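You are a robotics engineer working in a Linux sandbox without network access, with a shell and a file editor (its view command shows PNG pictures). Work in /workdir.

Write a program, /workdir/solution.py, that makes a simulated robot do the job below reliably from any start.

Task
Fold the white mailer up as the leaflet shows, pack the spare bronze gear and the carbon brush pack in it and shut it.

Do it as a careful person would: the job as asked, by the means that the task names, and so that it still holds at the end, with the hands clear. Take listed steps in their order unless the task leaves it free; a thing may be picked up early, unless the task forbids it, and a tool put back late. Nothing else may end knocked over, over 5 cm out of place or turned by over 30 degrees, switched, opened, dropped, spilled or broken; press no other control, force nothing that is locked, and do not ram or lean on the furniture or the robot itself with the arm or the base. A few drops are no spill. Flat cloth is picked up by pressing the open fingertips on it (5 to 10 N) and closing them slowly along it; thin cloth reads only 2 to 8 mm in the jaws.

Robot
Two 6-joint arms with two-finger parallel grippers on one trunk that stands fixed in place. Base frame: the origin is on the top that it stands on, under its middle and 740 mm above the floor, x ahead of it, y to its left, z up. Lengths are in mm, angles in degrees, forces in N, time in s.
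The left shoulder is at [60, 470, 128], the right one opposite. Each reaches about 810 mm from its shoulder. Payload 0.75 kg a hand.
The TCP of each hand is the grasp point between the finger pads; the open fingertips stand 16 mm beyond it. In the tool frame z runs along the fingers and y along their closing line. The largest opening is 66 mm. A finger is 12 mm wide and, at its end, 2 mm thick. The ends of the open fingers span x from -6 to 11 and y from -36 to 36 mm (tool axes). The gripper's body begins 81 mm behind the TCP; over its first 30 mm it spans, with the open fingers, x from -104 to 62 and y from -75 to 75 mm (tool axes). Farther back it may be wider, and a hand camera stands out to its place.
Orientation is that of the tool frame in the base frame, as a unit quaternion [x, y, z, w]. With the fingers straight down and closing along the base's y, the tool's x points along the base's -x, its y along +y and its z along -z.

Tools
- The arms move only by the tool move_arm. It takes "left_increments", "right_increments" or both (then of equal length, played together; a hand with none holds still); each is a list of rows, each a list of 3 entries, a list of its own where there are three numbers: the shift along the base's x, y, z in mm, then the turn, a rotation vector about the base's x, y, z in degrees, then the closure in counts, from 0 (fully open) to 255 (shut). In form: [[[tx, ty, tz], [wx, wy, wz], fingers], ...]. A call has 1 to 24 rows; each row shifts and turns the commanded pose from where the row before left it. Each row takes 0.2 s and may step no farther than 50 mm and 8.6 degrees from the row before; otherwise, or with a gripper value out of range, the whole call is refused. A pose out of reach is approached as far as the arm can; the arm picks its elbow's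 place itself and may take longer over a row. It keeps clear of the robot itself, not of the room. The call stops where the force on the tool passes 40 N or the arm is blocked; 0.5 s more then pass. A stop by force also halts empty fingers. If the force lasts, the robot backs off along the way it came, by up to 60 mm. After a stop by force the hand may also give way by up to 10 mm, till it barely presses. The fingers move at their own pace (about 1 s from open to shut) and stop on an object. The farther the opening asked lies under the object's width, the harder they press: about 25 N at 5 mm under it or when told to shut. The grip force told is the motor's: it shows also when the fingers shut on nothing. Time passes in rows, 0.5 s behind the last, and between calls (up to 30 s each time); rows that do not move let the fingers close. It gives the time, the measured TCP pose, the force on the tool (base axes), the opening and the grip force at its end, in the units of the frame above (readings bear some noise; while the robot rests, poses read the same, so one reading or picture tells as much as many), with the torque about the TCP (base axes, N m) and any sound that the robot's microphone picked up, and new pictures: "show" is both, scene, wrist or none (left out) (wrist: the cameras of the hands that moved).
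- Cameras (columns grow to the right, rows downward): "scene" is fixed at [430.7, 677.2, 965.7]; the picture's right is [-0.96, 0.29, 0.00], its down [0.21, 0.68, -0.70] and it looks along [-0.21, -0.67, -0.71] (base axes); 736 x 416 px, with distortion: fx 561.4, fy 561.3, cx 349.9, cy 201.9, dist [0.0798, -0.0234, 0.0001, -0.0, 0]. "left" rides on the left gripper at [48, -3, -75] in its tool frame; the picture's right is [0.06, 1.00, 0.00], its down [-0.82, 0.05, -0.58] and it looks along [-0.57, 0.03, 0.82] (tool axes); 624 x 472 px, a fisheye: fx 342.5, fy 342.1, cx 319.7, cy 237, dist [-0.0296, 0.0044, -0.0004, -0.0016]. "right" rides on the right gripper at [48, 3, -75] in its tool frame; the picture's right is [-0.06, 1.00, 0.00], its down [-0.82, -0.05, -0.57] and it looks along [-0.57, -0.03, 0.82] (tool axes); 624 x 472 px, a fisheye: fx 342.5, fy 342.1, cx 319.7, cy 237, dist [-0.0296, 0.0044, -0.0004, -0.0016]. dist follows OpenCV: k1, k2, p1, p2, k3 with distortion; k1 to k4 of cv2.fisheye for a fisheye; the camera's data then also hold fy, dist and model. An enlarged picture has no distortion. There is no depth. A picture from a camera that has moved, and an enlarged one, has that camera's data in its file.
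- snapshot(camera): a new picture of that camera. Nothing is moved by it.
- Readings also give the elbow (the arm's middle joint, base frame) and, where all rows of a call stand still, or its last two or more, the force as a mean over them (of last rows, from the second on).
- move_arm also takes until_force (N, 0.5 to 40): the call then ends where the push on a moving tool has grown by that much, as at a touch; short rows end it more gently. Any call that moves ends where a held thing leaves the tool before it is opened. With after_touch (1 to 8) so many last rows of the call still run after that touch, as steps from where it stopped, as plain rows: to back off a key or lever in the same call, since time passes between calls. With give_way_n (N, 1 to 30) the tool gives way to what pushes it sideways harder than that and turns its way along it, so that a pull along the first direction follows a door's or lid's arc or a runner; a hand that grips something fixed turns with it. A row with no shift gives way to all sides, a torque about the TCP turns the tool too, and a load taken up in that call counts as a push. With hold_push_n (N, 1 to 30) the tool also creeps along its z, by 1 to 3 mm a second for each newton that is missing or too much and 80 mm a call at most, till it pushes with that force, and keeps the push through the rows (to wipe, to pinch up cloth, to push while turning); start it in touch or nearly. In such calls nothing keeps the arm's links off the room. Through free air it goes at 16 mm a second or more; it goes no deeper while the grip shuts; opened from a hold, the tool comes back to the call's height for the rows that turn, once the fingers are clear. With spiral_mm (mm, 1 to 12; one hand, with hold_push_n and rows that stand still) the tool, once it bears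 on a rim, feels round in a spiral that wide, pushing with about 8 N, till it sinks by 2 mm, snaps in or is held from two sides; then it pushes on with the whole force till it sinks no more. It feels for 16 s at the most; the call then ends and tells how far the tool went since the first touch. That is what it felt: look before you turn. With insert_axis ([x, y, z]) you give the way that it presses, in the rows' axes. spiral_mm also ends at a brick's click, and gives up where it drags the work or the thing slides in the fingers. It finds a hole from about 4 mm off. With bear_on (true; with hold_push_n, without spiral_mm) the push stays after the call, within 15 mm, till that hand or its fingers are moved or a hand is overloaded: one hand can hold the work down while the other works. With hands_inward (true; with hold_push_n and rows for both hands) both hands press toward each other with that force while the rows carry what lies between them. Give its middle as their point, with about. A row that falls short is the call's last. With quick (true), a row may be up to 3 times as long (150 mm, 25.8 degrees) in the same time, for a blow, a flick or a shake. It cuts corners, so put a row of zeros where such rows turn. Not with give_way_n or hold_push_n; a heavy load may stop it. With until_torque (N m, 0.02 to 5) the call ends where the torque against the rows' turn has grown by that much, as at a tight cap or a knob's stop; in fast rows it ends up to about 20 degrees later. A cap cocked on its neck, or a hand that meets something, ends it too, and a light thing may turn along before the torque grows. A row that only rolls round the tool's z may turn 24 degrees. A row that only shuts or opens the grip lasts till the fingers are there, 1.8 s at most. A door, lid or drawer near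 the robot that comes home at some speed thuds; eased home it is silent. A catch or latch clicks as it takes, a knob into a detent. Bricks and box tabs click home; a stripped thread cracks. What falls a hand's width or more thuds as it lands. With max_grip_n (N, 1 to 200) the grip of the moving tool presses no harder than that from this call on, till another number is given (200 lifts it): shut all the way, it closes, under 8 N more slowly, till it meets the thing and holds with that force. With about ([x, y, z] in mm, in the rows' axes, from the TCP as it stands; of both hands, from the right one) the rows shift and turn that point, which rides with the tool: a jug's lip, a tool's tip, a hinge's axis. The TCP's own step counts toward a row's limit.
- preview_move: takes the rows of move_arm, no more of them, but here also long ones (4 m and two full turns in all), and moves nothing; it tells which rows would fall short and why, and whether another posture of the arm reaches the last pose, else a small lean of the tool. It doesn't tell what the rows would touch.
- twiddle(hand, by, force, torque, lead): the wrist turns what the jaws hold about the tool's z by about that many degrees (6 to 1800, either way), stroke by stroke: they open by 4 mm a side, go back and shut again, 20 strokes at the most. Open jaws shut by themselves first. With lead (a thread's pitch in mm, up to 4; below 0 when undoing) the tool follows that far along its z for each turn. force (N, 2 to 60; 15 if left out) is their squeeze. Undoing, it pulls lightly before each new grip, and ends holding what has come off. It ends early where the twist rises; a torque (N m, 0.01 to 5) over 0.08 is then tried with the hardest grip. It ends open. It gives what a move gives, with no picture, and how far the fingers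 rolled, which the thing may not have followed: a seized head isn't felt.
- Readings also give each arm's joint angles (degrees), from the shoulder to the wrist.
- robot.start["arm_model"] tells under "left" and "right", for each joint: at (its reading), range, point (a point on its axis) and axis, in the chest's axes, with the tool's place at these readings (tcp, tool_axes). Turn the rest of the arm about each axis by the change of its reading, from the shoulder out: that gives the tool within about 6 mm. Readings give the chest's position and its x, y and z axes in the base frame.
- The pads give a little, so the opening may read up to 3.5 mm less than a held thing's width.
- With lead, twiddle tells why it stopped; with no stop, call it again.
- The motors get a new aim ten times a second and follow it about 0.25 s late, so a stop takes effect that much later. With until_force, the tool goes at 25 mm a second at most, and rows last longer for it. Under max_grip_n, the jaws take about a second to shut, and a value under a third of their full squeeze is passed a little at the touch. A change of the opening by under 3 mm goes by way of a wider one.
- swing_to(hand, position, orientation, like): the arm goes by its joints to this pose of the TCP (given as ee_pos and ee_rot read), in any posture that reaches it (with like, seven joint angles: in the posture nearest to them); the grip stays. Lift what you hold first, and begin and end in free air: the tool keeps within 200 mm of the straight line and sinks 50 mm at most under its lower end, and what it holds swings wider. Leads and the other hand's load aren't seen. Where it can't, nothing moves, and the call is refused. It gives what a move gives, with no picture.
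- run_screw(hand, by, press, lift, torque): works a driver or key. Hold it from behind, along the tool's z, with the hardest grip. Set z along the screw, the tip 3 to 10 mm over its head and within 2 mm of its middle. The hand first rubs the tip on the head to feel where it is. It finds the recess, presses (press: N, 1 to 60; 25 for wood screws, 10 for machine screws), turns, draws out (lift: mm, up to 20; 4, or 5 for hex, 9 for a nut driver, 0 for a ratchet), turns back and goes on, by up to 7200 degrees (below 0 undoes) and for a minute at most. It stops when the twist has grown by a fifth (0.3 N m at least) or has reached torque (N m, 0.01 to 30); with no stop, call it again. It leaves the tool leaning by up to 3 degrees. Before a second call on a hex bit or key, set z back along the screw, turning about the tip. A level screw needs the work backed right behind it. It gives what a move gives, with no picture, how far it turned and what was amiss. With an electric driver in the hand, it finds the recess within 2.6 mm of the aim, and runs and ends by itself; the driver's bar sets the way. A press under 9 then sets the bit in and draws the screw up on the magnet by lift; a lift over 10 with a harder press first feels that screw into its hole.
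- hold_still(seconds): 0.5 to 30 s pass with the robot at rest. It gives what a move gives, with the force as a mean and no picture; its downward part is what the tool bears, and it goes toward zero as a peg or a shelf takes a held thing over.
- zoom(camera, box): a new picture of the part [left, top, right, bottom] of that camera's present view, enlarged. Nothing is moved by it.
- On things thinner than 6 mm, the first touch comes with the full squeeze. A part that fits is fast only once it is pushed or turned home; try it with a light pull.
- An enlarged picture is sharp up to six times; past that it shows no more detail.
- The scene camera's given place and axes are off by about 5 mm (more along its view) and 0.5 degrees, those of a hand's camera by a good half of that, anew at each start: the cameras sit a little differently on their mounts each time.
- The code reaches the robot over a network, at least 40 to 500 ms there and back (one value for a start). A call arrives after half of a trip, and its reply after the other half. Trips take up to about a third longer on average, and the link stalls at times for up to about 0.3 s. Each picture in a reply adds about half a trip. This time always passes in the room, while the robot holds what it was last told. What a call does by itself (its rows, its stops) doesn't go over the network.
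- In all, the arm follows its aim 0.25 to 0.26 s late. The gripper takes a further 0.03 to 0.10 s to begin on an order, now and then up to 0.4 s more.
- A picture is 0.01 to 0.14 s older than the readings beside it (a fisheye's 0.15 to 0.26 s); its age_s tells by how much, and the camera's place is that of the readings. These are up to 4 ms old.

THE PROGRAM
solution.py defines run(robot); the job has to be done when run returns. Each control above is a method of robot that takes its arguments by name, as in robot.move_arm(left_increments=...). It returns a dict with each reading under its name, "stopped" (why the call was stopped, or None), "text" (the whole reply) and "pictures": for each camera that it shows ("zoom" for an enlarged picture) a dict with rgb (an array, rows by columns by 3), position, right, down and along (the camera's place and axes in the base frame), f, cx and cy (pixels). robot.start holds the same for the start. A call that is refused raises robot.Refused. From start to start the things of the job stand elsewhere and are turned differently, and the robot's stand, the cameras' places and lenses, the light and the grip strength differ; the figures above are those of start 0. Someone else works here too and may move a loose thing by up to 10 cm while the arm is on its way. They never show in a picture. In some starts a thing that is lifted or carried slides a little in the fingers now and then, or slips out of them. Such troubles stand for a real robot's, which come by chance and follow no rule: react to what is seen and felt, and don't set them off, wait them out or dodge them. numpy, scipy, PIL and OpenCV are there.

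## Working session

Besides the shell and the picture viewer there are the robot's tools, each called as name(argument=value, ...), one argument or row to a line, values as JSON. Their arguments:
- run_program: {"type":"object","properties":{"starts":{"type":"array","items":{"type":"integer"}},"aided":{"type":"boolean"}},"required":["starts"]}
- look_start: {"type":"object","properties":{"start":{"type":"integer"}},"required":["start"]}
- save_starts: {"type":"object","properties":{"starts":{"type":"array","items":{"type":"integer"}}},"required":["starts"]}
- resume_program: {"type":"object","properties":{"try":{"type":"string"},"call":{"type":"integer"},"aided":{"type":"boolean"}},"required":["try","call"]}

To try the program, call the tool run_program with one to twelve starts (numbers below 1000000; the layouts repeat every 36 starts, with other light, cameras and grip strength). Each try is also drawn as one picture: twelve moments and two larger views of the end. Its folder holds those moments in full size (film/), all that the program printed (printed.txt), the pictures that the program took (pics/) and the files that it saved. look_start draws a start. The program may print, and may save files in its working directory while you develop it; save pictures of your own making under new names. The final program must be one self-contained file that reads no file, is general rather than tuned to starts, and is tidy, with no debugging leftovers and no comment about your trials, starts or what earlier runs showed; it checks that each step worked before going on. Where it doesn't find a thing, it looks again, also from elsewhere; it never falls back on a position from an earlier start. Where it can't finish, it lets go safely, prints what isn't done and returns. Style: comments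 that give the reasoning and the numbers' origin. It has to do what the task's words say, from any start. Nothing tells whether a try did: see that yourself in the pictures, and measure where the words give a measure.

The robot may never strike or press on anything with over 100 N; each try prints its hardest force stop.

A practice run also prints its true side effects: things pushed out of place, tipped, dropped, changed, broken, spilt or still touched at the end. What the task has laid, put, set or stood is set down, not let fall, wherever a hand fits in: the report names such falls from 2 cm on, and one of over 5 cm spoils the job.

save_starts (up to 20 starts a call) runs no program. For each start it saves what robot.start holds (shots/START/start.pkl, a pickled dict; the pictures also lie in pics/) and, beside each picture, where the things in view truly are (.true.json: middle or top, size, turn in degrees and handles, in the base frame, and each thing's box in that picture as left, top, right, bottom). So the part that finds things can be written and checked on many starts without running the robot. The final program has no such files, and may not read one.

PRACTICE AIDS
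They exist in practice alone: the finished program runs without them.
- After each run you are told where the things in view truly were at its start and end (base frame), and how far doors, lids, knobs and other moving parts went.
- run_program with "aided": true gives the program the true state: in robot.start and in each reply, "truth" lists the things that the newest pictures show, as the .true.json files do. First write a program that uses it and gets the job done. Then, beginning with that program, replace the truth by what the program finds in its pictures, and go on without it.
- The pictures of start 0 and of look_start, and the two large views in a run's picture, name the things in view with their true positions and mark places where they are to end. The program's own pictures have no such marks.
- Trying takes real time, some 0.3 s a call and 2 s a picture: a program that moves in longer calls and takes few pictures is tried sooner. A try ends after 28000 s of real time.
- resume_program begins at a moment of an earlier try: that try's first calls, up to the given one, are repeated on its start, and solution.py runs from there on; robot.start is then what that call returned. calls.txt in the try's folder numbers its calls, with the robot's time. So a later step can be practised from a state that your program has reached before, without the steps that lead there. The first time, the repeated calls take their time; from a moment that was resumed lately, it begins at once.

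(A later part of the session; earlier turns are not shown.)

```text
truly, at the start (base frame, mm): white mailer middle [184.0, 50.0, 2.0], turned 76.0 degrees; spare bronze gear middle [62.0, -134.0, 8.0], turned 116.0 degrees; white mailer inside top [180.0, 51.0, 3.0], turned 76.0 degrees; carbon brush pack middle [197.0, -210.0, 9.0], turned 5.0 degrees; white mailer right front ear middle [283.0, 130.0, 2.0], turned to -0.0 degrees (shut 90.0, open 0.0); white mailer front wall middle [260.0, 31.0, 2.0], turned to 0.0 degrees (shut 90.0, open 0.0); white mailer right outer wall middle [211.0, 159.0, 2.0], turned to -0.0 degrees (shut 90.0, open 0.0); white mailer right wall top middle [219.0, 191.0, 2.0], turned to -0.0 degrees (shut 90.0, open 0.0); white mailer right inner wall middle [226.0, 221.0, 2.0], turned to -0.0 degrees (shut 90.0, open 0.0); white mailer left front ear middle [234.0, -67.0, 2.0], turned to -0.0 degrees (shut 90.0, open 0.0); white mailer right back ear middle [134.0, 166.0, 2.0], turned to 0.0 degrees (shut 90.0, open 0.0); white mailer back wall middle [108.0, 69.0, 2.0], turned to -0.0 degrees (shut 90.0, open 0.0); white mailer left outer wall middle [157.0, -59.0, 2.0], turned to -0.0 degrees (shut 90.0, open 0.0); white mailer left wall top middle [150.0, -91.0, 2.0], turned to -0.0 degrees (shut 90.0, open 0.0); white mailer left back ear middle [86.0, -30.0, 2.0], turned to 0.0 degrees (shut 90.0, open 0.0); white mailer left inner wall middle [142.0, -121.0, 2.0], turned to -0.0 degrees (shut 90.0, open 0.0)
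truly, at the end (base frame, mm): white mailer middle [224.0, 11.0, 2.0], turned 89.0 degrees; white mailer right wall top middle [225.0, 91.0, 59.0], turned to 95.5 degrees (shut 90.0, open 0.0); white mailer left wall top middle [223.0, -69.0, 59.0], turned to 94.9 degrees (shut 90.0, open 0.0); white mailer right outer wall middle [225.0, 94.0, 31.0], turned to 89.5 degrees (shut 90.0, open 0.0); white mailer right front ear middle [255.0, 90.0, 31.0], turned to 89.4 degrees (shut 90.0, open 0.0); white mailer right lid wing middle [224.0, 82.0, 36.0], turned to 93.2 degrees (shut 90.0, open 0.0); white mailer right inner wall middle [225.0, 87.0, 31.0], turned to 83.8 degrees (shut 90.0, open 0.0); white mailer left outer wall middle [223.0, -73.0, 31.0], turned to 89.5 degrees (shut 90.0, open 0.0); white mailer left front ear middle [253.0, -70.0, 31.0], turned to 89.4 degrees (shut 90.0, open 0.0); white mailer left inner wall middle [223.0, -66.0, 31.0], turned to 84.3 degrees (shut 90.0, open 0.0); white mailer left lid wing middle [222.0, -57.0, 37.0], turned to 102.8 degrees (shut 90.0, open 0.0); white mailer lid middle [224.0, 11.0, 57.0], turned to 91.4 degrees (shut 90.0, open 0.0); white mailer back wall middle [176.0, 11.0, 31.0], turned to 91.3 degrees (shut 90.0, open 0.0); white mailer tuck flap middle [270.0, 10.0, 30.0], turned to 88.0 degrees (shut 90.0, open 0.0); white mailer front wall middle [275.0, 10.0, 30.0], turned to 85.1 degrees (shut 90.0, open 0.0)
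truly, parts that move: white mailer right front ear turns from 90 (shut) to 0 (open) degrees: -0 at the start, -21.9 to 172 on the way, 89.4 at the end; white mailer front wall turns from 90 (shut) to 0 (open) degrees: 0 at the start, 0 to 145.3 on the way, 85.1 at the end; white mailer right outer wall turns from 90 (shut) to 0 (open) degrees: -0 at the start, -0.5 to 90.4 on the way, 89.5 at the end; white mailer right wall top turns from 90 (shut) to 0 (open) degrees: -0 at the start, -0.5 to 124 on the way, 95.5 at the end; white mailer right inner wall turns from 90 (shut) to 0 (open) degrees: -0 at the start, -41.2 to 109.7 on the way, 83.8 at the end; white mailer left front ear turns from 90 (shut) to 0 (open) degrees: -0 at the start, -20.9 to 172 on the way, 89.4 at the end; white mailer right back ear turns from 90 (shut) to 0 (open) degrees: 0 at the start, -15.4 to 164.8 on the way, 89.4 at the end; white mailer back wall turns from 90 (shut) to 0 (open) degrees: -0 at the start, -0 to 145.5 on the way, 91.3 at the end
The mailer is folded, packed and shut.

start 311: the program ran to its end; ended at 698 s after 405 calls; force stops 0; side effects: none; picture: runs/087_start311/film.png
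truly, at the start (base frame, mm): white mailer middle [215.0, 63.0, 2.0], turned 94.0 degrees; spare bronze gear middle [72.0, -209.0, 8.0], turned 57.0 degrees; white mailer inside top [211.0, 62.0, 3.0], turned 94.0 degrees; carbon brush pack middle [184.0, -243.0, 9.0], turned 174.0 degrees; white mailer left front ear middle [298.0, -33.0, 2.0], turned to -0.0 degrees (shut 90.0, open 0.0); white mailer front wall middle [292.0, 68.0, 2.0], turned to 0.0 degrees (shut 90.0, open 0.0); white mailer left outer wall middle [222.0, -50.0, 2.0], turned to -0.0 degrees (shut 90.0, open 0.0); white mailer left wall top middle [225.0, -82.0, 2.0], turned to -0.0 degrees (shut 90.0, open 0.0); white mailer left inner wall middle [227.0, -113.0, 2.0], turned to -0.0 degrees (shut 90.0, open 0.0); white mailer left back ear middle [145.0, -44.0, 2.0], turned to 0.0 degrees (shut 90.0, open 0.0); white mailer right front ear middle [284.0, 169.0, 2.0], turned to -0.0 degrees (shut 90.0, open 0.0); white mailer back wall middle [137.0, 57.0, 2.0], turned to -0.0 degrees (shut 90.0, open 0.0); white mailer right outer wall middle [207.0, 175.0, 2.0], turned to -0.0 degrees (shut 90.0, open 0.0); white mailer right wall top middle [204.0, 207.0, 2.0], turned to -0.0 degrees (shut 90.0, open 0.0); white mailer right back ear middle [131.0, 158.0, 2.0], turned to 0.0 degrees (shut 90.0, open 0.0); white mailer left lid wing middle [67.0, -41.0, 2.0], turned to 0.0 degrees (shut 90.0, open 0.0)
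truly, at the end (base frame, mm): white mailer middle [214.0, 2.0, 2.0], turned 91.0 degrees; white mailer right wall top middle [213.0, 83.0, 59.0], turned to 95.3 degrees (shut 90.0, open 0.0); white mailer left wall top middle [214.0, -78.0, 59.0], turned to 94.3 degrees (shut 90.0, open 0.0); white mailer right outer wall middle [213.0, 86.0, 31.0], turned to 89.5 degrees (shut 90.0, open 0.0); white mailer right front ear middle [243.0, 83.0, 31.0], turned to 89.4 degrees (shut 90.0, open 0.0); white mailer left outer wall middle [214.0, -81.0, 31.0], turned to 89.5 degrees (shut 90.0, open 0.0); white mailer right lid wing middle [212.0, 73.0, 36.0], turned to 92.9 degrees (shut 90.0, open 0.0); white mailer right inner wall middle [213.0, 79.0, 31.0], turned to 84.0 degrees (shut 90.0, open 0.0); white mailer left front ear middle [245.0, -77.0, 31.0], turned to 89.4 degrees (shut 90.0, open 0.0); white mailer left inner wall middle [214.0, -74.0, 31.0], turned to 84.9 degrees (shut 90.0, open 0.0); white mailer left lid wing middle [213.0, -65.0, 37.0], turned to 103.2 degrees (shut 90.0, open 0.0); white mailer lid middle [213.0, 2.0, 57.0], turned to 91.4 degrees (shut 90.0, open 0.0); white mailer tuck flap middle [260.0, 3.0, 29.0], turned to 88.0 degrees (shut 90.0, open 0.0); white mailer front wall middle [265.0, 3.0, 30.0], turned to 85.1 degrees (shut 90.0, open 0.0); white mailer back wall middle [165.0, 2.0, 31.0], turned to 91.3 degrees (shut 90.0, open 0.0)
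truly, parts that move: white mailer left front ear turns from 90 (shut) to 0 (open) degrees: -0 at the start, -20 to 172 on the way, 89.4 at the end; white mailer front wall turns from 90 (shut) to 0 (open) degrees: 0 at the start, 0 to 144.7 on the way, 85.1 at the end; white mailer left outer wall turns from 90 (shut) to 0 (open) degrees: -0 at the start, -0.1 to 90.4 on the way, 89.5 at the end; white mailer left wall top turns from 90 (shut) to 0 (open) degrees: -0 at the start, -0.2 to 119.6 on the way, 94.3 at the end; white mailer left inner wall turns from 90 (shut) to 0 (open) degrees: -0 at the start, -39.3 to 110.5 on the way, 84.9 at the end; white mailer left back ear turns from 90 (shut) to 0 (open) degrees: 0 at the start, -16.7 to 168.9 on the way, 89.4 at the end; white mailer right front ear turns from 90 (shut) to 0 (open) degrees: -0 at the start, -20 to 172 on the way, 89.4 at the end; white mailer back wall turns from 90 (shut) to 0 (open) degrees: -0 at the start, -0 to 145.8 on the way, 91.3 at the end
The mailer is folded, packed and shut.

start 312: the program ran to its end; ended at 816 s after 413 calls; force stops 0; side effects: none; picture: runs/087_start312/film.png
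truly, at the start (base frame, mm): white mailer middle [292.0, -15.0, 2.0], turned 83.0 degrees; spare bronze gear middle [156.0, -242.0, 8.0], turned 40.0 degrees; white mailer inside top [288.0, -14.0, 3.0], turned 83.0 degrees; carbon brush pack middle [166.0, -330.0, 9.0], turned 93.0 degrees; white mailer back wall middle [214.0, -5.0, 2.0], turned to -0.0 degrees (shut 90.0, open 0.0); white mailer front wall middle [369.0, -24.0, 2.0], turned to 0.0 degrees (shut 90.0, open 0.0); white mailer left outer wall middle [278.0, -126.0, 2.0], turned to -0.0 degrees (shut 90.0, open 0.0); white mailer right outer wall middle [306.0, 97.0, 2.0], turned to -0.0 degrees (shut 90.0, open 0.0); white mailer left back ear middle [204.0, -106.0, 2.0], turned to 0.0 degrees (shut 90.0, open 0.0); white mailer right back ear middle [228.0, 95.0, 2.0], turned to 0.0 degrees (shut 90.0, open 0.0); white mailer left front ear middle [356.0, -124.0, 2.0], turned to -0.0 degrees (shut 90.0, open 0.0); white mailer right front ear middle [380.0, 76.0, 2.0], turned to -0.0 degrees (shut 90.0, open 0.0); white mailer left wall top middle [274.0, -158.0, 2.0], turned to -0.0 degrees (shut 90.0, open 0.0); white mailer right wall top middle [310.0, 129.0, 2.0], turned to -0.0 degrees (shut 90.0, open 0.0); white mailer lid middle [139.0, 4.0, 2.0], turned to -0.0 degrees (shut 90.0, open 0.0); white mailer left lid wing middle [127.0, -88.0, 2.0], turned to 0.0 degrees (shut 90.0, open 0.0)
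truly, at the end (base frame, mm): white mailer middle [212.0, 9.0, 2.0], turned 89.0 degrees; carbon brush pack middle [217.0, -20.0, 11.0], turned -2.0 degrees; white mailer right wall top middle [214.0, 89.0, 59.0], turned to 95.1 degrees (shut 90.0, open 0.0); white mailer left wall top middle [211.0, -71.0, 59.0], turned to 94.7 degrees (shut 90.0, open 0.0); white mailer right outer wall middle [214.0, 92.0, 31.0], turned to 89.5 degrees (shut 90.0, open 0.0); white mailer right front ear middle [244.0, 88.0, 31.0], turned to 89.4 degrees (shut 90.0, open 0.0); white mailer right lid wing middle [213.0, 79.0, 36.0], turned to 94.9 degrees (shut 90.0, open 0.0); white mailer right inner wall middle [214.0, 85.0, 31.0], turned to 84.2 degrees (shut 90.0, open 0.0); white mailer left outer wall middle [211.0, -75.0, 31.0], turned to 89.5 degrees (shut 90.0, open 0.0); white mailer left front ear middle [241.0, -72.0, 31.0], turned to 89.4 degrees (shut 90.0, open 0.0); white mailer left inner wall middle [211.0, -68.0, 31.0], turned to 84.6 degrees (shut 90.0, open 0.0); white mailer left lid wing middle [210.0, -58.0, 37.0], turned to 103.1 degrees (shut 90.0, open 0.0); white mailer lid middle [212.0, 9.0, 57.0], turned to 91.4 degrees (shut 90.0, open 0.0); white mailer tuck flap middle [259.0, 8.0, 30.0], turned to 88.1 degrees (shut 90.0, open 0.0); white mailer front wall middle [264.0, 8.0, 30.0], turned to 85.1 degrees (shut 90.0, open 0.0); white mailer back wall middle [164.0, 10.0, 31.0], turned to 91.3 degrees (shut 90.0, open 0.0)
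truly, parts that move: white mailer back wall turns from 90 (shut) to 0 (open) degrees: -0 at the start, -0 to 145.1 on the way, 91.3 at the end; white mailer front wall turns from 90 (shut) to 0 (open) degrees: 0 at the start, 0 to 145.1 on the way, 85.1 at the end; white mailer left outer wall turns from 90 (shut) to 0 (open) degrees: -0 at the start, -0.1 to 90.4 on the way, 89.5 at the end; white mailer right outer wall turns from 90 (shut) to 0 (open) degrees: -0 at the start, -0.6 to 90.4 on the way, 89.5 at the end; white mailer left back ear turns from 90 (shut) to 0 (open) degrees: 0 at the start, -14.8 to 169 on the way, 89.4 at the end; white mailer right back ear turns from 90 (shut) to 0 (open) degrees: 0 at the start, -14.8 to 164.3 on the way, 89.4 at the end; white mailer left front ear turns from 90 (shut) to 0 (open) degrees: -0 at the start, -21.1 to 172 on the way, 89.4 at the end; white mailer right front ear turns from 90 (shut) to 0 (open) degrees: -0 at the start, -24.2 to 172 on the way, 89.4 at the end
The mailer is folded, packed and shut.

start 315: the program ran to its end; ended at 776 s after 398 calls; force stops 0; side effects: none; picture: runs/087_start315/film.png
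truly, at the start (base frame, mm): white mailer middle [173.0, 36.0, 2.0], turned 79.0 degrees; spare bronze gear middle [207.0, -269.0, 8.0], turned -6.0 degrees; white mailer inside top [169.0, 37.0, 3.0], turned 79.0 degrees; carbon brush pack middle [27.0, -141.0, 9.0], turned -93.0 degrees; white mailer front wall middle [249.0, 21.0, 2.0], turned to 0.0 degrees (shut 90.0, open 0.0); white mailer left front ear middle [229.0, -78.0, 2.0], turned to -0.0 degrees (shut 90.0, open 0.0); white mailer right front ear middle [268.0, 120.0, 2.0], turned to -0.0 degrees (shut 90.0, open 0.0); white mailer left outer wall middle [151.0, -74.0, 2.0], turned to -0.0 degrees (shut 90.0, open 0.0); white mailer left wall top middle [145.0, -106.0, 2.0], turned to -0.0 degrees (shut 90.0, open 0.0); white mailer right outer wall middle [195.0, 146.0, 2.0], turned to -0.0 degrees (shut 90.0, open 0.0); white mailer left inner wall middle [139.0, -137.0, 2.0], turned to -0.0 degrees (shut 90.0, open 0.0); white mailer back wall middle [96.0, 51.0, 2.0], turned to -0.0 degrees (shut 90.0, open 0.0); white mailer right wall top middle [201.0, 178.0, 2.0], turned to -0.0 degrees (shut 90.0, open 0.0); white mailer left back ear middle [78.0, -48.0, 2.0], turned to 0.0 degrees (shut 90.0, open 0.0); white mailer right back ear middle [118.0, 150.0, 2.0], turned to 0.0 degrees (shut 90.0, open 0.0); white mailer right inner wall middle [207.0, 209.0, 2.0], turned to -0.0 degrees (shut 90.0, open 0.0)
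truly, at the end (base frame, mm): white mailer middle [225.0, 2.0, 2.0], turned 92.0 degrees; white mailer right wall top middle [223.0, 82.0, 59.0], turned to 95.4 degrees (shut 90.0, open 0.0); white mailer left wall top middle [228.0, -78.0, 59.0], turned to 95.0 degrees (shut 90.0, open 0.0); white mailer right outer wall middle [222.0, 86.0, 31.0], turned to 89.5 degrees (shut 90.0, open 0.0); white mailer left outer wall middle [229.0, -81.0, 31.0], turned to 89.5 degrees (shut 90.0, open 0.0); white mailer right front ear middle [253.0, 83.0, 31.0], turned to 89.4 degrees (shut 90.0, open 0.0); white mailer right lid wing middle [222.0, 72.0, 36.0], turned to 94.9 degrees (shut 90.0, open 0.0); white mailer right inner wall middle [223.0, 78.0, 31.0], turned to 83.9 degrees (shut 90.0, open 0.0); white mailer left inner wall middle [228.0, -74.0, 31.0], turned to 84.2 degrees (shut 90.0, open 0.0); white mailer left front ear middle [258.0, -77.0, 31.0], turned to 89.4 degrees (shut 90.0, open 0.0); white mailer left lid wing middle [227.0, -65.0, 37.0], turned to 103.0 degrees (shut 90.0, open 0.0); white mailer lid middle [225.0, 2.0, 57.0], turned to 91.3 degrees (shut 90.0, open 0.0); white mailer tuck flap middle [272.0, 4.0, 30.0], turned to 88.1 degrees (shut 90.0, open 0.0); white mailer front wall middle [277.0, 4.0, 30.0], turned to 85.1 degrees (shut 90.0, open 0.0); white mailer back wall middle [177.0, 0.0, 31.0], turned to 91.3 degrees (shut 90.0, open 0.0)
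truly, parts that move: white mailer front wall turns from 90 (shut) to 0 (open) degrees: 0 at the start, 0 to 145 on the way, 85.1 at the end; white mailer left front ear turns from 90 (shut) to 0 (open) degrees: -0 at the start, -20.7 to 172 on the way, 89.4 at the end; white mailer right front ear turns from 90 (shut) to 0 (open) degrees: -0 at the start, -20.7 to 172 on the way, 89.4 at the end; white mailer left outer wall turns from 90 (shut) to 0 (open) degrees: -0 at the start, -0.1 to 90.5 on the way, 89.5 at the end; white mailer left wall top turns from 90 (shut) to 0 (open) degrees: -0 at the start, -0.4 to 122.3 on the way, 95 at the end; white mailer right outer wall turns from 90 (shut) to 0 (open) degrees: -0 at the start, -1 to 90.3 on the way, 89.5 at the end; white mailer left inner wall turns from 90 (shut) to 0 (open) degrees: -0 at the start, -48 to 109.2 on the way, 84.2 at the end; white mailer back wall turns from 90 (shut) to 0 (open) degrees: -0 at the start, -0 to 144.8 on the way, 91.3 at the end
The mailer is folded, packed and shut.

start 317: the program ran to its end; ended at 757 s after 418 calls; force stops 0; side effects: none; picture: runs/087_start317/film.png
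truly, at the start (base frame, mm): white mailer middle [198.0, 109.0, 2.0], turned 124.0 degrees; spare bronze gear middle [242.0, -245.0, 8.0], turned 131.0 degrees; white mailer inside top [195.0, 107.0, 3.0], turned 124.0 degrees; carbon brush pack middle [46.0, -224.0, 9.0], turned 176.0 degrees; white mailer left front ear middle [318.0, 68.0, 2.0], turned to -0.0 degrees (shut 90.0, open 0.0); white mailer front wall middle [263.0, 152.0, 2.0], turned to 0.0 degrees (shut 90.0, open 0.0); white mailer left outer wall middle [261.0, 16.0, 2.0], turned to -0.0 degrees (shut 90.0, open 0.0); white mailer left wall top middle [279.0, -11.0, 2.0], turned to -0.0 degrees (shut 90.0, open 0.0); white mailer left inner wall middle [296.0, -37.0, 2.0], turned to -0.0 degrees (shut 90.0, open 0.0); white mailer right front ear middle [205.0, 236.0, 2.0], turned to -0.0 degrees (shut 90.0, open 0.0); white mailer left back ear middle [191.0, -18.0, 2.0], turned to 0.0 degrees (shut 90.0, open 0.0); white mailer back wall middle [133.0, 65.0, 2.0], turned to -0.0 degrees (shut 90.0, open 0.0); white mailer right outer wall middle [135.0, 202.0, 2.0], turned to -0.0 degrees (shut 90.0, open 0.0); white mailer right wall top middle [117.0, 229.0, 2.0], turned to -0.0 degrees (shut 90.0, open 0.0); white mailer right back ear middle [78.0, 150.0, 2.0], turned to 0.0 degrees (shut 90.0, open 0.0); white mailer right inner wall middle [100.0, 255.0, 2.0], turned to -0.0 degrees (shut 90.0, open 0.0)
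truly, at the end (base frame, mm): white mailer middle [214.0, 2.0, 2.0], turned 90.0 degrees; carbon brush pack middle [216.0, -26.0, 11.0], turned 179.0 degrees; white mailer right wall top middle [214.0, 82.0, 59.0], turned to 95.3 degrees (shut 90.0, open 0.0); white mailer left wall top middle [214.0, -79.0, 59.0], turned to 94.4 degrees (shut 90.0, open 0.0); white mailer right outer wall middle [214.0, 85.0, 31.0], turned to 89.5 degrees (shut 90.0, open 0.0); white mailer right front ear middle [244.0, 82.0, 31.0], turned to 89.4 degrees (shut 90.0, open 0.0); white mailer left outer wall middle [214.0, -82.0, 31.0], turned to 89.5 degrees (shut 90.0, open 0.0); white mailer right lid wing middle [213.0, 72.0, 36.0], turned to 94.2 degrees (shut 90.0, open 0.0); white mailer right inner wall middle [214.0, 78.0, 31.0], turned to 83.9 degrees (shut 90.0, open 0.0); white mailer left front ear middle [244.0, -79.0, 31.0], turned to 89.4 degrees (shut 90.0, open 0.0); white mailer left inner wall middle [214.0, -75.0, 31.0], turned to 84.8 degrees (shut 90.0, open 0.0); white mailer left lid wing middle [212.0, -66.0, 37.0], turned to 103.2 degrees (shut 90.0, open 0.0); white mailer lid middle [214.0, 2.0, 57.0], turned to 91.4 degrees (shut 90.0, open 0.0); white mailer tuck flap middle [261.0, 1.0, 29.0], turned to 88.0 degrees (shut 90.0, open 0.0); white mailer front wall middle [265.0, 1.0, 30.0], turned to 85.1 degrees (shut 90.0, open 0.0); white mailer back wall middle [166.0, 2.0, 31.0], turned to 91.3 degrees (shut 90.0, open 0.0)
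truly, parts that move: white mailer left front ear turns from 90 (shut) to 0 (open) degrees: -0 at the start, -22.9 to 172 on the way, 89.4 at the end; white mailer front wall turns from 90 (shut) to 0 (open) degrees: 0 at the start, 0 to 146.1 on the way, 85.1 at the end; white mailer left outer wall turns from 90 (shut) to 0 (open) degrees: -0 at the start, -0.1 to 90.5 on the way, 89.5 at the end; white mailer left wall top turns from 90 (shut) to 0 (open) degrees: -0 at the start, -0.2 to 117.9 on the way, 94.4 at the end; white mailer left inner wall turns from 90 (shut) to 0 (open) degrees: -0 at the start, -40.2 to 108.4 on the way, 84.8 at the end; white mailer right front ear turns from 90 (shut) to 0 (open) degrees: -0 at the start, -22.9 to 172 on the way, 89.4 at the end; white mailer left back ear turns from 90 (shut) to 0 (open) degrees: 0 at the start, -14.9 to 167.7 on the way, 89.4 at the end; white mailer back wall turns from 90 (shut) to 0 (open) degrees: -0 at the start, -0 to 145.1 on the way, 91.3 at the end
The mailer is folded, packed and shut.

start 319: the program ran to its end; ended at 878 s after 437 calls; force stops 0; side effects: none; picture: runs/087_start319/film.png
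truly, at the start (base frame, mm): white mailer middle [177.0, 54.0, 2.0], turned 61.0 degrees; spare bronze gear middle [-6.0, -264.0, 8.0], turned -106.0 degrees; white mailer inside top [174.0, 56.0, 3.0], turned 61.0 degrees; carbon brush pack middle [280.0, -250.0, 9.0], turned -118.0 degrees; white mailer front wall middle [245.0, 16.0, 2.0], turned to 0.0 degrees (shut 90.0, open 0.0); white mailer left front ear middle [195.0, -71.0, 2.0], turned to -0.0 degrees (shut 90.0, open 0.0); white mailer right front ear middle [293.0, 105.0, 2.0], turned to -0.0 degrees (shut 90.0, open 0.0); white mailer left outer wall middle [123.0, -44.0, 2.0], turned to -0.0 degrees (shut 90.0, open 0.0); white mailer right outer wall middle [232.0, 152.0, 2.0], turned to -0.0 degrees (shut 90.0, open 0.0); white mailer left wall top middle [107.0, -72.0, 2.0], turned to -0.0 degrees (shut 90.0, open 0.0); white mailer right wall top middle [248.0, 181.0, 2.0], turned to -0.0 degrees (shut 90.0, open 0.0); white mailer back wall middle [109.0, 92.0, 2.0], turned to -0.0 degrees (shut 90.0, open 0.0); white mailer left inner wall middle [92.0, -100.0, 2.0], turned to -0.0 degrees (shut 90.0, open 0.0); white mailer right inner wall middle [263.0, 208.0, 2.0], turned to -0.0 degrees (shut 90.0, open 0.0); white mailer left back ear middle [61.0, 3.0, 2.0], turned to 0.0 degrees (shut 90.0, open 0.0); white mailer right back ear middle [160.0, 180.0, 2.0], turned to 0.0 degrees (shut 90.0, open 0.0)
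truly, at the end (base frame, mm): white mailer middle [219.0, 4.0, 2.0], turned 89.0 degrees; spare bronze gear middle [226.0, 27.0, 11.0], turned -117.0 degrees; carbon brush pack middle [223.0, -26.0, 11.0], turned 180.0 degrees; white mailer right lid wing middle [221.0, 73.0, 79.0], turned to 95.9 degrees (shut 90.0, open 0.0); white mailer right wall top middle [220.0, 84.0, 59.0], turned to 95.6 degrees (shut 90.0, open 0.0); white mailer left lid wing middle [218.0, -64.0, 80.0], turned to 103.0 degrees (shut 90.0, open 0.0); white mailer left wall top middle [218.0, -77.0, 59.0], turned to 94.2 degrees (shut 90.0, open 0.0); white mailer right outer wall middle [221.0, 87.0, 31.0], turned to 89.5 degrees (shut 90.0, open 0.0); white mailer right front ear middle [251.0, 83.0, 31.0], turned to 89.4 degrees (shut 90.0, open 0.0); white mailer left outer wall middle [218.0, -80.0, 31.0], turned to 89.5 degrees (shut 90.0, open 0.0); white mailer right inner wall middle [220.0, 80.0, 31.0], turned to 83.6 degrees (shut 90.0, open 0.0); white mailer left inner wall middle [218.0, -73.0, 31.0], turned to 85.1 degrees (shut 90.0, open 0.0); white mailer tuck flap middle [261.0, 3.0, 119.0], turned to 66.3 degrees (shut 90.0, open 0.0); white mailer lid middle [205.0, 4.0, 94.0], turned to 42.5 degrees (shut 90.0, open 0.0); white mailer front wall middle [271.0, 3.0, 30.0], turned to 85.2 degrees (shut 90.0, open 0.0); white mailer back wall middle [171.0, 4.0, 31.0], turned to 91.3 degrees (shut 90.0, open 0.0)
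truly, parts that move: white mailer front wall turns from 90 (shut) to 0 (open) degrees: 0 at the start, -0.1 to 145.3 on the way, 85.2 at the end; white mailer left front ear turns from 90 (shut) to 0 (open) degrees: -0 at the start, -21.4 to 172 on the way, 89.4 at the end; white mailer right front ear turns from 90 (shut) to 0 (open) degrees: -0 at the start, -21.9 to 172 on the way, 89.4 at the end; white mailer left outer wall turns from 90 (shut) to 0 (open) degrees: -0 at the start, -0.1 to 90.5 on the way, 89.5 at the end; white mailer right outer wall turns from 90 (shut) to 0 (open) degrees: -0 at the start, -0.6 to 90.1 on the way, 89.5 at the end; white mailer left wall top turns from 90 (shut) to 0 (open) degrees: -0 at the start, -0.3 to 124.3 on the way, 94.2 at the end; white mailer right wall top turns from 90 (shut) to 0 (open) degrees: -0 at the start, -0.6 to 118.2 on the way, 95.6 at the end; white mailer back wall turns from 90 (shut) to 0 (open) degrees: -0 at the start, -0 to 145.1 on the way, 91.3 at the end
The mailer is folded, packed and shut.

start 321: the program ran to its end; ended at 682 s after 388 calls; force stops 0; side effects: none; picture: runs/087_start321/film.png
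truly, at the start (base frame, mm): white mailer middle [195.0, 60.0, 2.0], turned 93.0 degrees; spare bronze gear middle [37.0, -129.0, 8.0], turned -55.0 degrees; white mailer inside top [191.0, 60.0, 3.0], turned 93.0 degrees; carbon brush pack middle [96.0, -293.0, 9.0], turned -30.0 degrees; white mailer front wall middle [273.0, 64.0, 2.0], turned to 0.0 degrees (shut 90.0, open 0.0); white mailer left front ear middle [276.0, -38.0, 2.0], turned to -0.0 degrees (shut 90.0, open 0.0); white mailer right front ear middle [267.0, 165.0, 2.0], turned to -0.0 degrees (shut 90.0, open 0.0); white mailer left outer wall middle [200.0, -52.0, 2.0], turned to -0.0 degrees (shut 90.0, open 0.0); white mailer left wall top middle [202.0, -85.0, 2.0], turned to -0.0 degrees (shut 90.0, open 0.0); white mailer right outer wall middle [190.0, 172.0, 2.0], turned to -0.0 degrees (shut 90.0, open 0.0); white mailer left inner wall middle [203.0, -116.0, 2.0], turned to -0.0 degrees (shut 90.0, open 0.0); white mailer right wall top middle [188.0, 205.0, 2.0], turned to -0.0 degrees (shut 90.0, open 0.0); white mailer back wall middle [117.0, 56.0, 2.0], turned to -0.0 degrees (shut 90.0, open 0.0); white mailer left back ear middle [123.0, -45.0, 2.0], turned to 0.0 degrees (shut 90.0, open 0.0); white mailer right inner wall middle [187.0, 236.0, 2.0], turned to -0.0 degrees (shut 90.0, open 0.0); white mailer right back ear middle [114.0, 157.0, 2.0], turned to 0.0 degrees (shut 90.0, open 0.0)
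truly, at the end (base frame, mm): white mailer middle [223.0, 8.0, 2.0], turned 92.0 degrees; white mailer right wall top middle [220.0, 88.0, 59.0], turned to 95.6 degrees (shut 90.0, open 0.0); white mailer left wall top middle [226.0, -72.0, 59.0], turned to 95.0 degrees (shut 90.0, open 0.0); white mailer right outer wall middle [220.0, 92.0, 31.0], turned to 89.5 degrees (shut 90.0, open 0.0); white mailer right inner wall middle [220.0, 85.0, 31.0], turned to 83.7 degrees (shut 90.0, open 0.0); white mailer right lid wing middle [219.0, 76.0, 37.0], turned to 101.1 degrees (shut 90.0, open 0.0); white mailer left outer wall middle [226.0, -75.0, 31.0], turned to 89.5 degrees (shut 90.0, open 0.0); white mailer left lid wing middle [224.0, -59.0, 37.0], turned to 103.2 degrees (shut 90.0, open 0.0); white mailer lid middle [223.0, 8.0, 57.0], turned to 91.4 degrees (shut 90.0, open 0.0); white mailer tuck flap middle [270.0, 10.0, 30.0], turned to 88.0 degrees (shut 90.0, open 0.0); white mailer front wall middle [275.0, 10.0, 30.0], turned to 85.2 degrees (shut 90.0, open 0.0); white mailer back wall middle [175.0, 6.0, 31.0], turned to 91.3 degrees (shut 90.0, open 0.0)
truly, parts that move: white mailer front wall turns from 90 (shut) to 0 (open) degrees: 0 at the start, 0 to 145 on the way, 85.2 at the end; white mailer left front ear turns from 90 (shut) to 0 (open) degrees: -0 at the start, -20.5 to 172 on the way, 89.4 at the end; white mailer right front ear turns from 90 (shut) to 0 (open) degrees: -0 at the start, -22.9 to 172 on the way, 89.4 at the end; white mailer left outer wall turns from 90 (shut) to 0 (open) degrees: -0 at the start, -0.1 to 90.4 on the way, 89.5 at the end; white mailer left wall top turns from 90 (shut) to 0 (open) degrees: -0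 at the start, -0.2 to 129.2 on the way, 95 at the end; white mailer right outer wall turns from 90 (shut) to 0 (open) degrees: -0 at the start, -0.8 to 90.4 on the way, 89.5 at the end; white mailer left inner wall turns from 90 (shut) to 0 (open) degrees: -0 at the start, -49.7 to 109.6 on the way, 84.3 at the end; white mailer right wall top turns from 90 (shut) to 0 (open) degrees: -0 at the start, -0.2 to 127.6 on the way, 95.6 at the end
The mailer is folded, packed and shut.

start 323: the program ran to its end; ended at 674 s after 392 calls; force stops 0; side effects: none; picture: runs/087_start323/film.png
truly, at the start (base frame, mm): white mailer middle [144.0, 60.0, 2.0], turned 122.0 degrees; spare bronze gear middle [57.0, -269.0, 8.0], turned -99.0 degrees; white mailer inside top [141.0, 58.0, 3.0], turned 122.0 degrees; carbon brush pack middle [139.0, -362.0, 9.0], turned -165.0 degrees; white mailer right front ear middle [156.0, 186.0, 2.0], turned to -0.0 degrees (shut 90.0, open 0.0)
truly, at the end (base frame, mm): white mailer middle [226.0, 5.0, 2.0], turned 92.0 degrees; spare bronze gear middle [226.0, 29.0, 11.0], turned 171.0 degrees; white mailer inside top [222.0, 4.0, 3.0], turned 92.0 degrees; carbon brush pack middle [139.0, -362.0, 9.0], turned -165.0 degrees; white mailer left lid wing middle [170.0, -90.0, 106.0], turned to -1.9 degrees (shut 90.0, open 0.0); white mailer right lid wing middle [166.0, 96.0, 107.0], turned to 0.2 degrees (shut 90.0, open 0.0); white mailer left wall top middle [228.0, -76.0, 59.0], turned to 95.1 degrees (shut 90.0, open 0.0); white mailer right wall top middle [224.0, 85.0, 59.0], turned to 95.1 degrees (shut 90.0, open 0.0); white mailer left outer wall middle [228.0, -79.0, 31.0],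 turned to 89.5 degrees (shut 90.0, open 0.0); white mailer left front ear middle [258.0, -75.0, 31.0], turned to 89.4 degrees (shut 90.0, open 0.0); white mailer right outer wall middle [224.0, 88.0, 31.0], turned to 89.5 degrees (shut 90.0, open 0.0); white mailer right front ear middle [254.0, 86.0, 31.0], turned to 89.4 degrees (shut 90.0, open 0.0); white mailer left inner wall middle [228.0, -72.0, 31.0], turned to 84.2 degrees (shut 90.0, open 0.0); white mailer right inner wall middle [224.0, 81.0, 31.0], turned to 84.2 degrees (shut 90.0, open 0.0); white mailer left back ear middle [198.0, -76.0, 31.0], turned to 89.4 degrees (shut 90.0, open 0.0); white mailer right back ear middle [194.0, 84.0, 31.0], turned to 89.4 degrees (shut 90.0, open 0.0)
truly, parts that move: white mailer right front ear turns from 90 (shut) to 0 (open) degrees: -0 at the start, -25.1 to 172 on the way, 89.4 at the end; white mailer front wall turns from 90 (shut) to 0 (open) degrees: 0 at the start, 0 to 146.8 on the way, 85.1 at the end; white mailer right wall top turns from 90 (shut) to 0 (open) degrees: -0 at the start, -0.3 to 106.3 on the way, 95.1 at the end; white mailer right outer wall turns from 90 (shut) to 0 (open) degrees: -0 at the start, -0.9 to 90.3 on the way, 89.5 at the end; white mailer left inner wall turns from 90 (shut) to 0 (open) degrees: -0 at the start, -28.3 to 109.4 on the way, 84.2 at the end; white mailer right inner wall turns from 90 (shut) to 0 (open) degrees: -0 at the start, -24.7 to 109.5 on the way, 84.2 at the end; white mailer left wall top turns from 90 (shut) to 0 (open) degrees: -0 at the start, -0.2 to 112.5 on the way, 95.1 at the end; white mailer left back ear turns from 90 (shut) to 0 (open) degrees: 0 at the start, -13.2 to 167.9 on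 the way, 89.4 at the end
the brush pack: the brush pack lies where the hand cannot take it
the brush pack: the brush pack lies where the hand cannot take it
the brush pack: the brush pack lies where the hand cannot take it
Stopped: the brush pack has not worked. Not done: pack the gear and the brush pack; shut the lid

start 332: the program ran to its end; ended at 644 s after 356 calls; force stops 0; side effects: none; picture: runs/087_start332/film.png
truly, at the start (base frame, mm): white mailer middle [148.0, -18.0, 2.0], turned 98.0 degrees; spare bronze gear middle [59.0, -282.0, 8.0], turned -42.0 degrees; white mailer inside top [145.0, -19.0, 3.0], turned 98.0 degrees; carbon brush pack middle [236.0, -333.0, 9.0], turned 26.0 degrees; white mailer front wall middle [225.0, -7.0, 2.0], turned to 0.0 degrees (shut 90.0, open 0.0); white mailer left front ear middle [238.0, -108.0, 2.0], turned to -0.0 degrees (shut 90.0, open 0.0); white mailer right front ear middle [210.0, 93.0, 2.0], turned to -0.0 degrees (shut 90.0, open 0.0); white mailer left outer wall middle [164.0, -130.0, 2.0], turned to -0.0 degrees (shut 90.0, open 0.0); white mailer right outer wall middle [133.0, 93.0, 2.0], turned to -0.0 degrees (shut 90.0, open 0.0); white mailer left wall top middle [168.0, -162.0, 2.0], turned to -0.0 degrees (shut 90.0, open 0.0); white mailer right wall top middle [129.0, 125.0, 2.0], turned to -0.0 degrees (shut 90.0, open 0.0); white mailer back wall middle [71.0, -29.0, 2.0], turned to -0.0 degrees (shut 90.0, open 0.0); white mailer left inner wall middle [173.0, -193.0, 2.0], turned to -0.0 degrees (shut 90.0, open 0.0); white mailer right inner wall middle [124.0, 157.0, 2.0], turned to -0.0 degrees (shut 90.0, open 0.0); white mailer left back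 ear middle [87.0, -129.0, 2.0], turned to 0.0 degrees (shut 90.0, open 0.0); white mailer right back ear middle [59.0, 72.0, 2.0], turned to 0.0 degrees (shut 90.0, open 0.0)
truly, at the end (base frame, mm): white mailer middle [218.0, 9.0, 2.0], turned 91.0 degrees; carbon brush pack middle [223.0, -19.0, 11.0], turned 1.0 degrees; white mailer right wall top middle [216.0, 89.0, 59.0], turned to 95.6 degrees (shut 90.0, open 0.0); white mailer left wall top middle [220.0, -71.0, 59.0], turned to 95.0 degrees (shut 90.0, open 0.0); white mailer right outer wall middle [216.0, 93.0, 31.0], turned to 89.5 degrees (shut 90.0, open 0.0); white mailer right inner wall middle [216.0, 85.0, 31.0], turned to 83.6 degrees (shut 90.0, open 0.0); white mailer right lid wing middle [215.0, 77.0, 37.0], turned to 101.0 degrees (shut 90.0, open 0.0); white mailer left outer wall middle [220.0, -74.0, 31.0], turned to 89.5 degrees (shut 90.0, open 0.0); white mailer left front ear middle [250.0, -70.0, 31.0], turned to 89.4 degrees (shut 90.0, open 0.0); white mailer left inner wall middle [220.0, -67.0, 31.0], turned to 84.3 degrees (shut 90.0, open 0.0); white mailer left lid wing middle [218.0, -58.0, 37.0], turned to 103.2 degrees (shut 90.0, open 0.0); white mailer lid middle [218.0, 9.0, 57.0], turned to 91.5 degrees (shut 90.0, open 0.0); white mailer tuck flap middle [264.0, 10.0, 29.0], turned to 88.0 degrees (shut 90.0, open 0.0); white mailer front wall middle [269.0, 10.0, 30.0], turned to 85.2 degrees (shut 90.0, open 0.0); white mailer back wall middle [169.0, 8.0, 31.0], turned to 91.3 degrees (shut 90.0, open 0.0)
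truly, parts that move: white mailer front wall turns from 90 (shut) to 0 (open) degrees: 0 at the start, 0 to 146.7 on the way, 85.2 at the end; white mailer left front ear turns from 90 (shut) to 0 (open) degrees: -0 at the start, -24.3 to 172 on the way, 89.4 at the end; white mailer right front ear turns from 90 (shut) to 0 (open) degrees: -0 at the start, -24.3 to 172 on the way, 89.4 at the end; white mailer left outer wall turns from 90 (shut) to 0 (open) degrees: -0 at the start, -0.1 to 90.4 on the way, 89.5 at the end; white mailer right outer wall turns from 90 (shut) to 0 (open) degrees: -0 at the start, -0.8 to 90.4 on the way, 89.5 at the end; white mailer left wall top turns from 90 (shut) to 0 (open) degrees: -0 at the start, -0.1 to 121.2 on the way, 95 at the end; white mailer right wall top turns from 90 (shut) to 0 (open) degrees: -0 at the start, -0.5 to 103 on the way, 95.6 at the end; white mailer back wall turns from 90 (shut) to 0 (open) degrees: -0 at the start, -0 to 145.6 on the way, 91.3 at the end
The mailer is folded, packed and shut.
```

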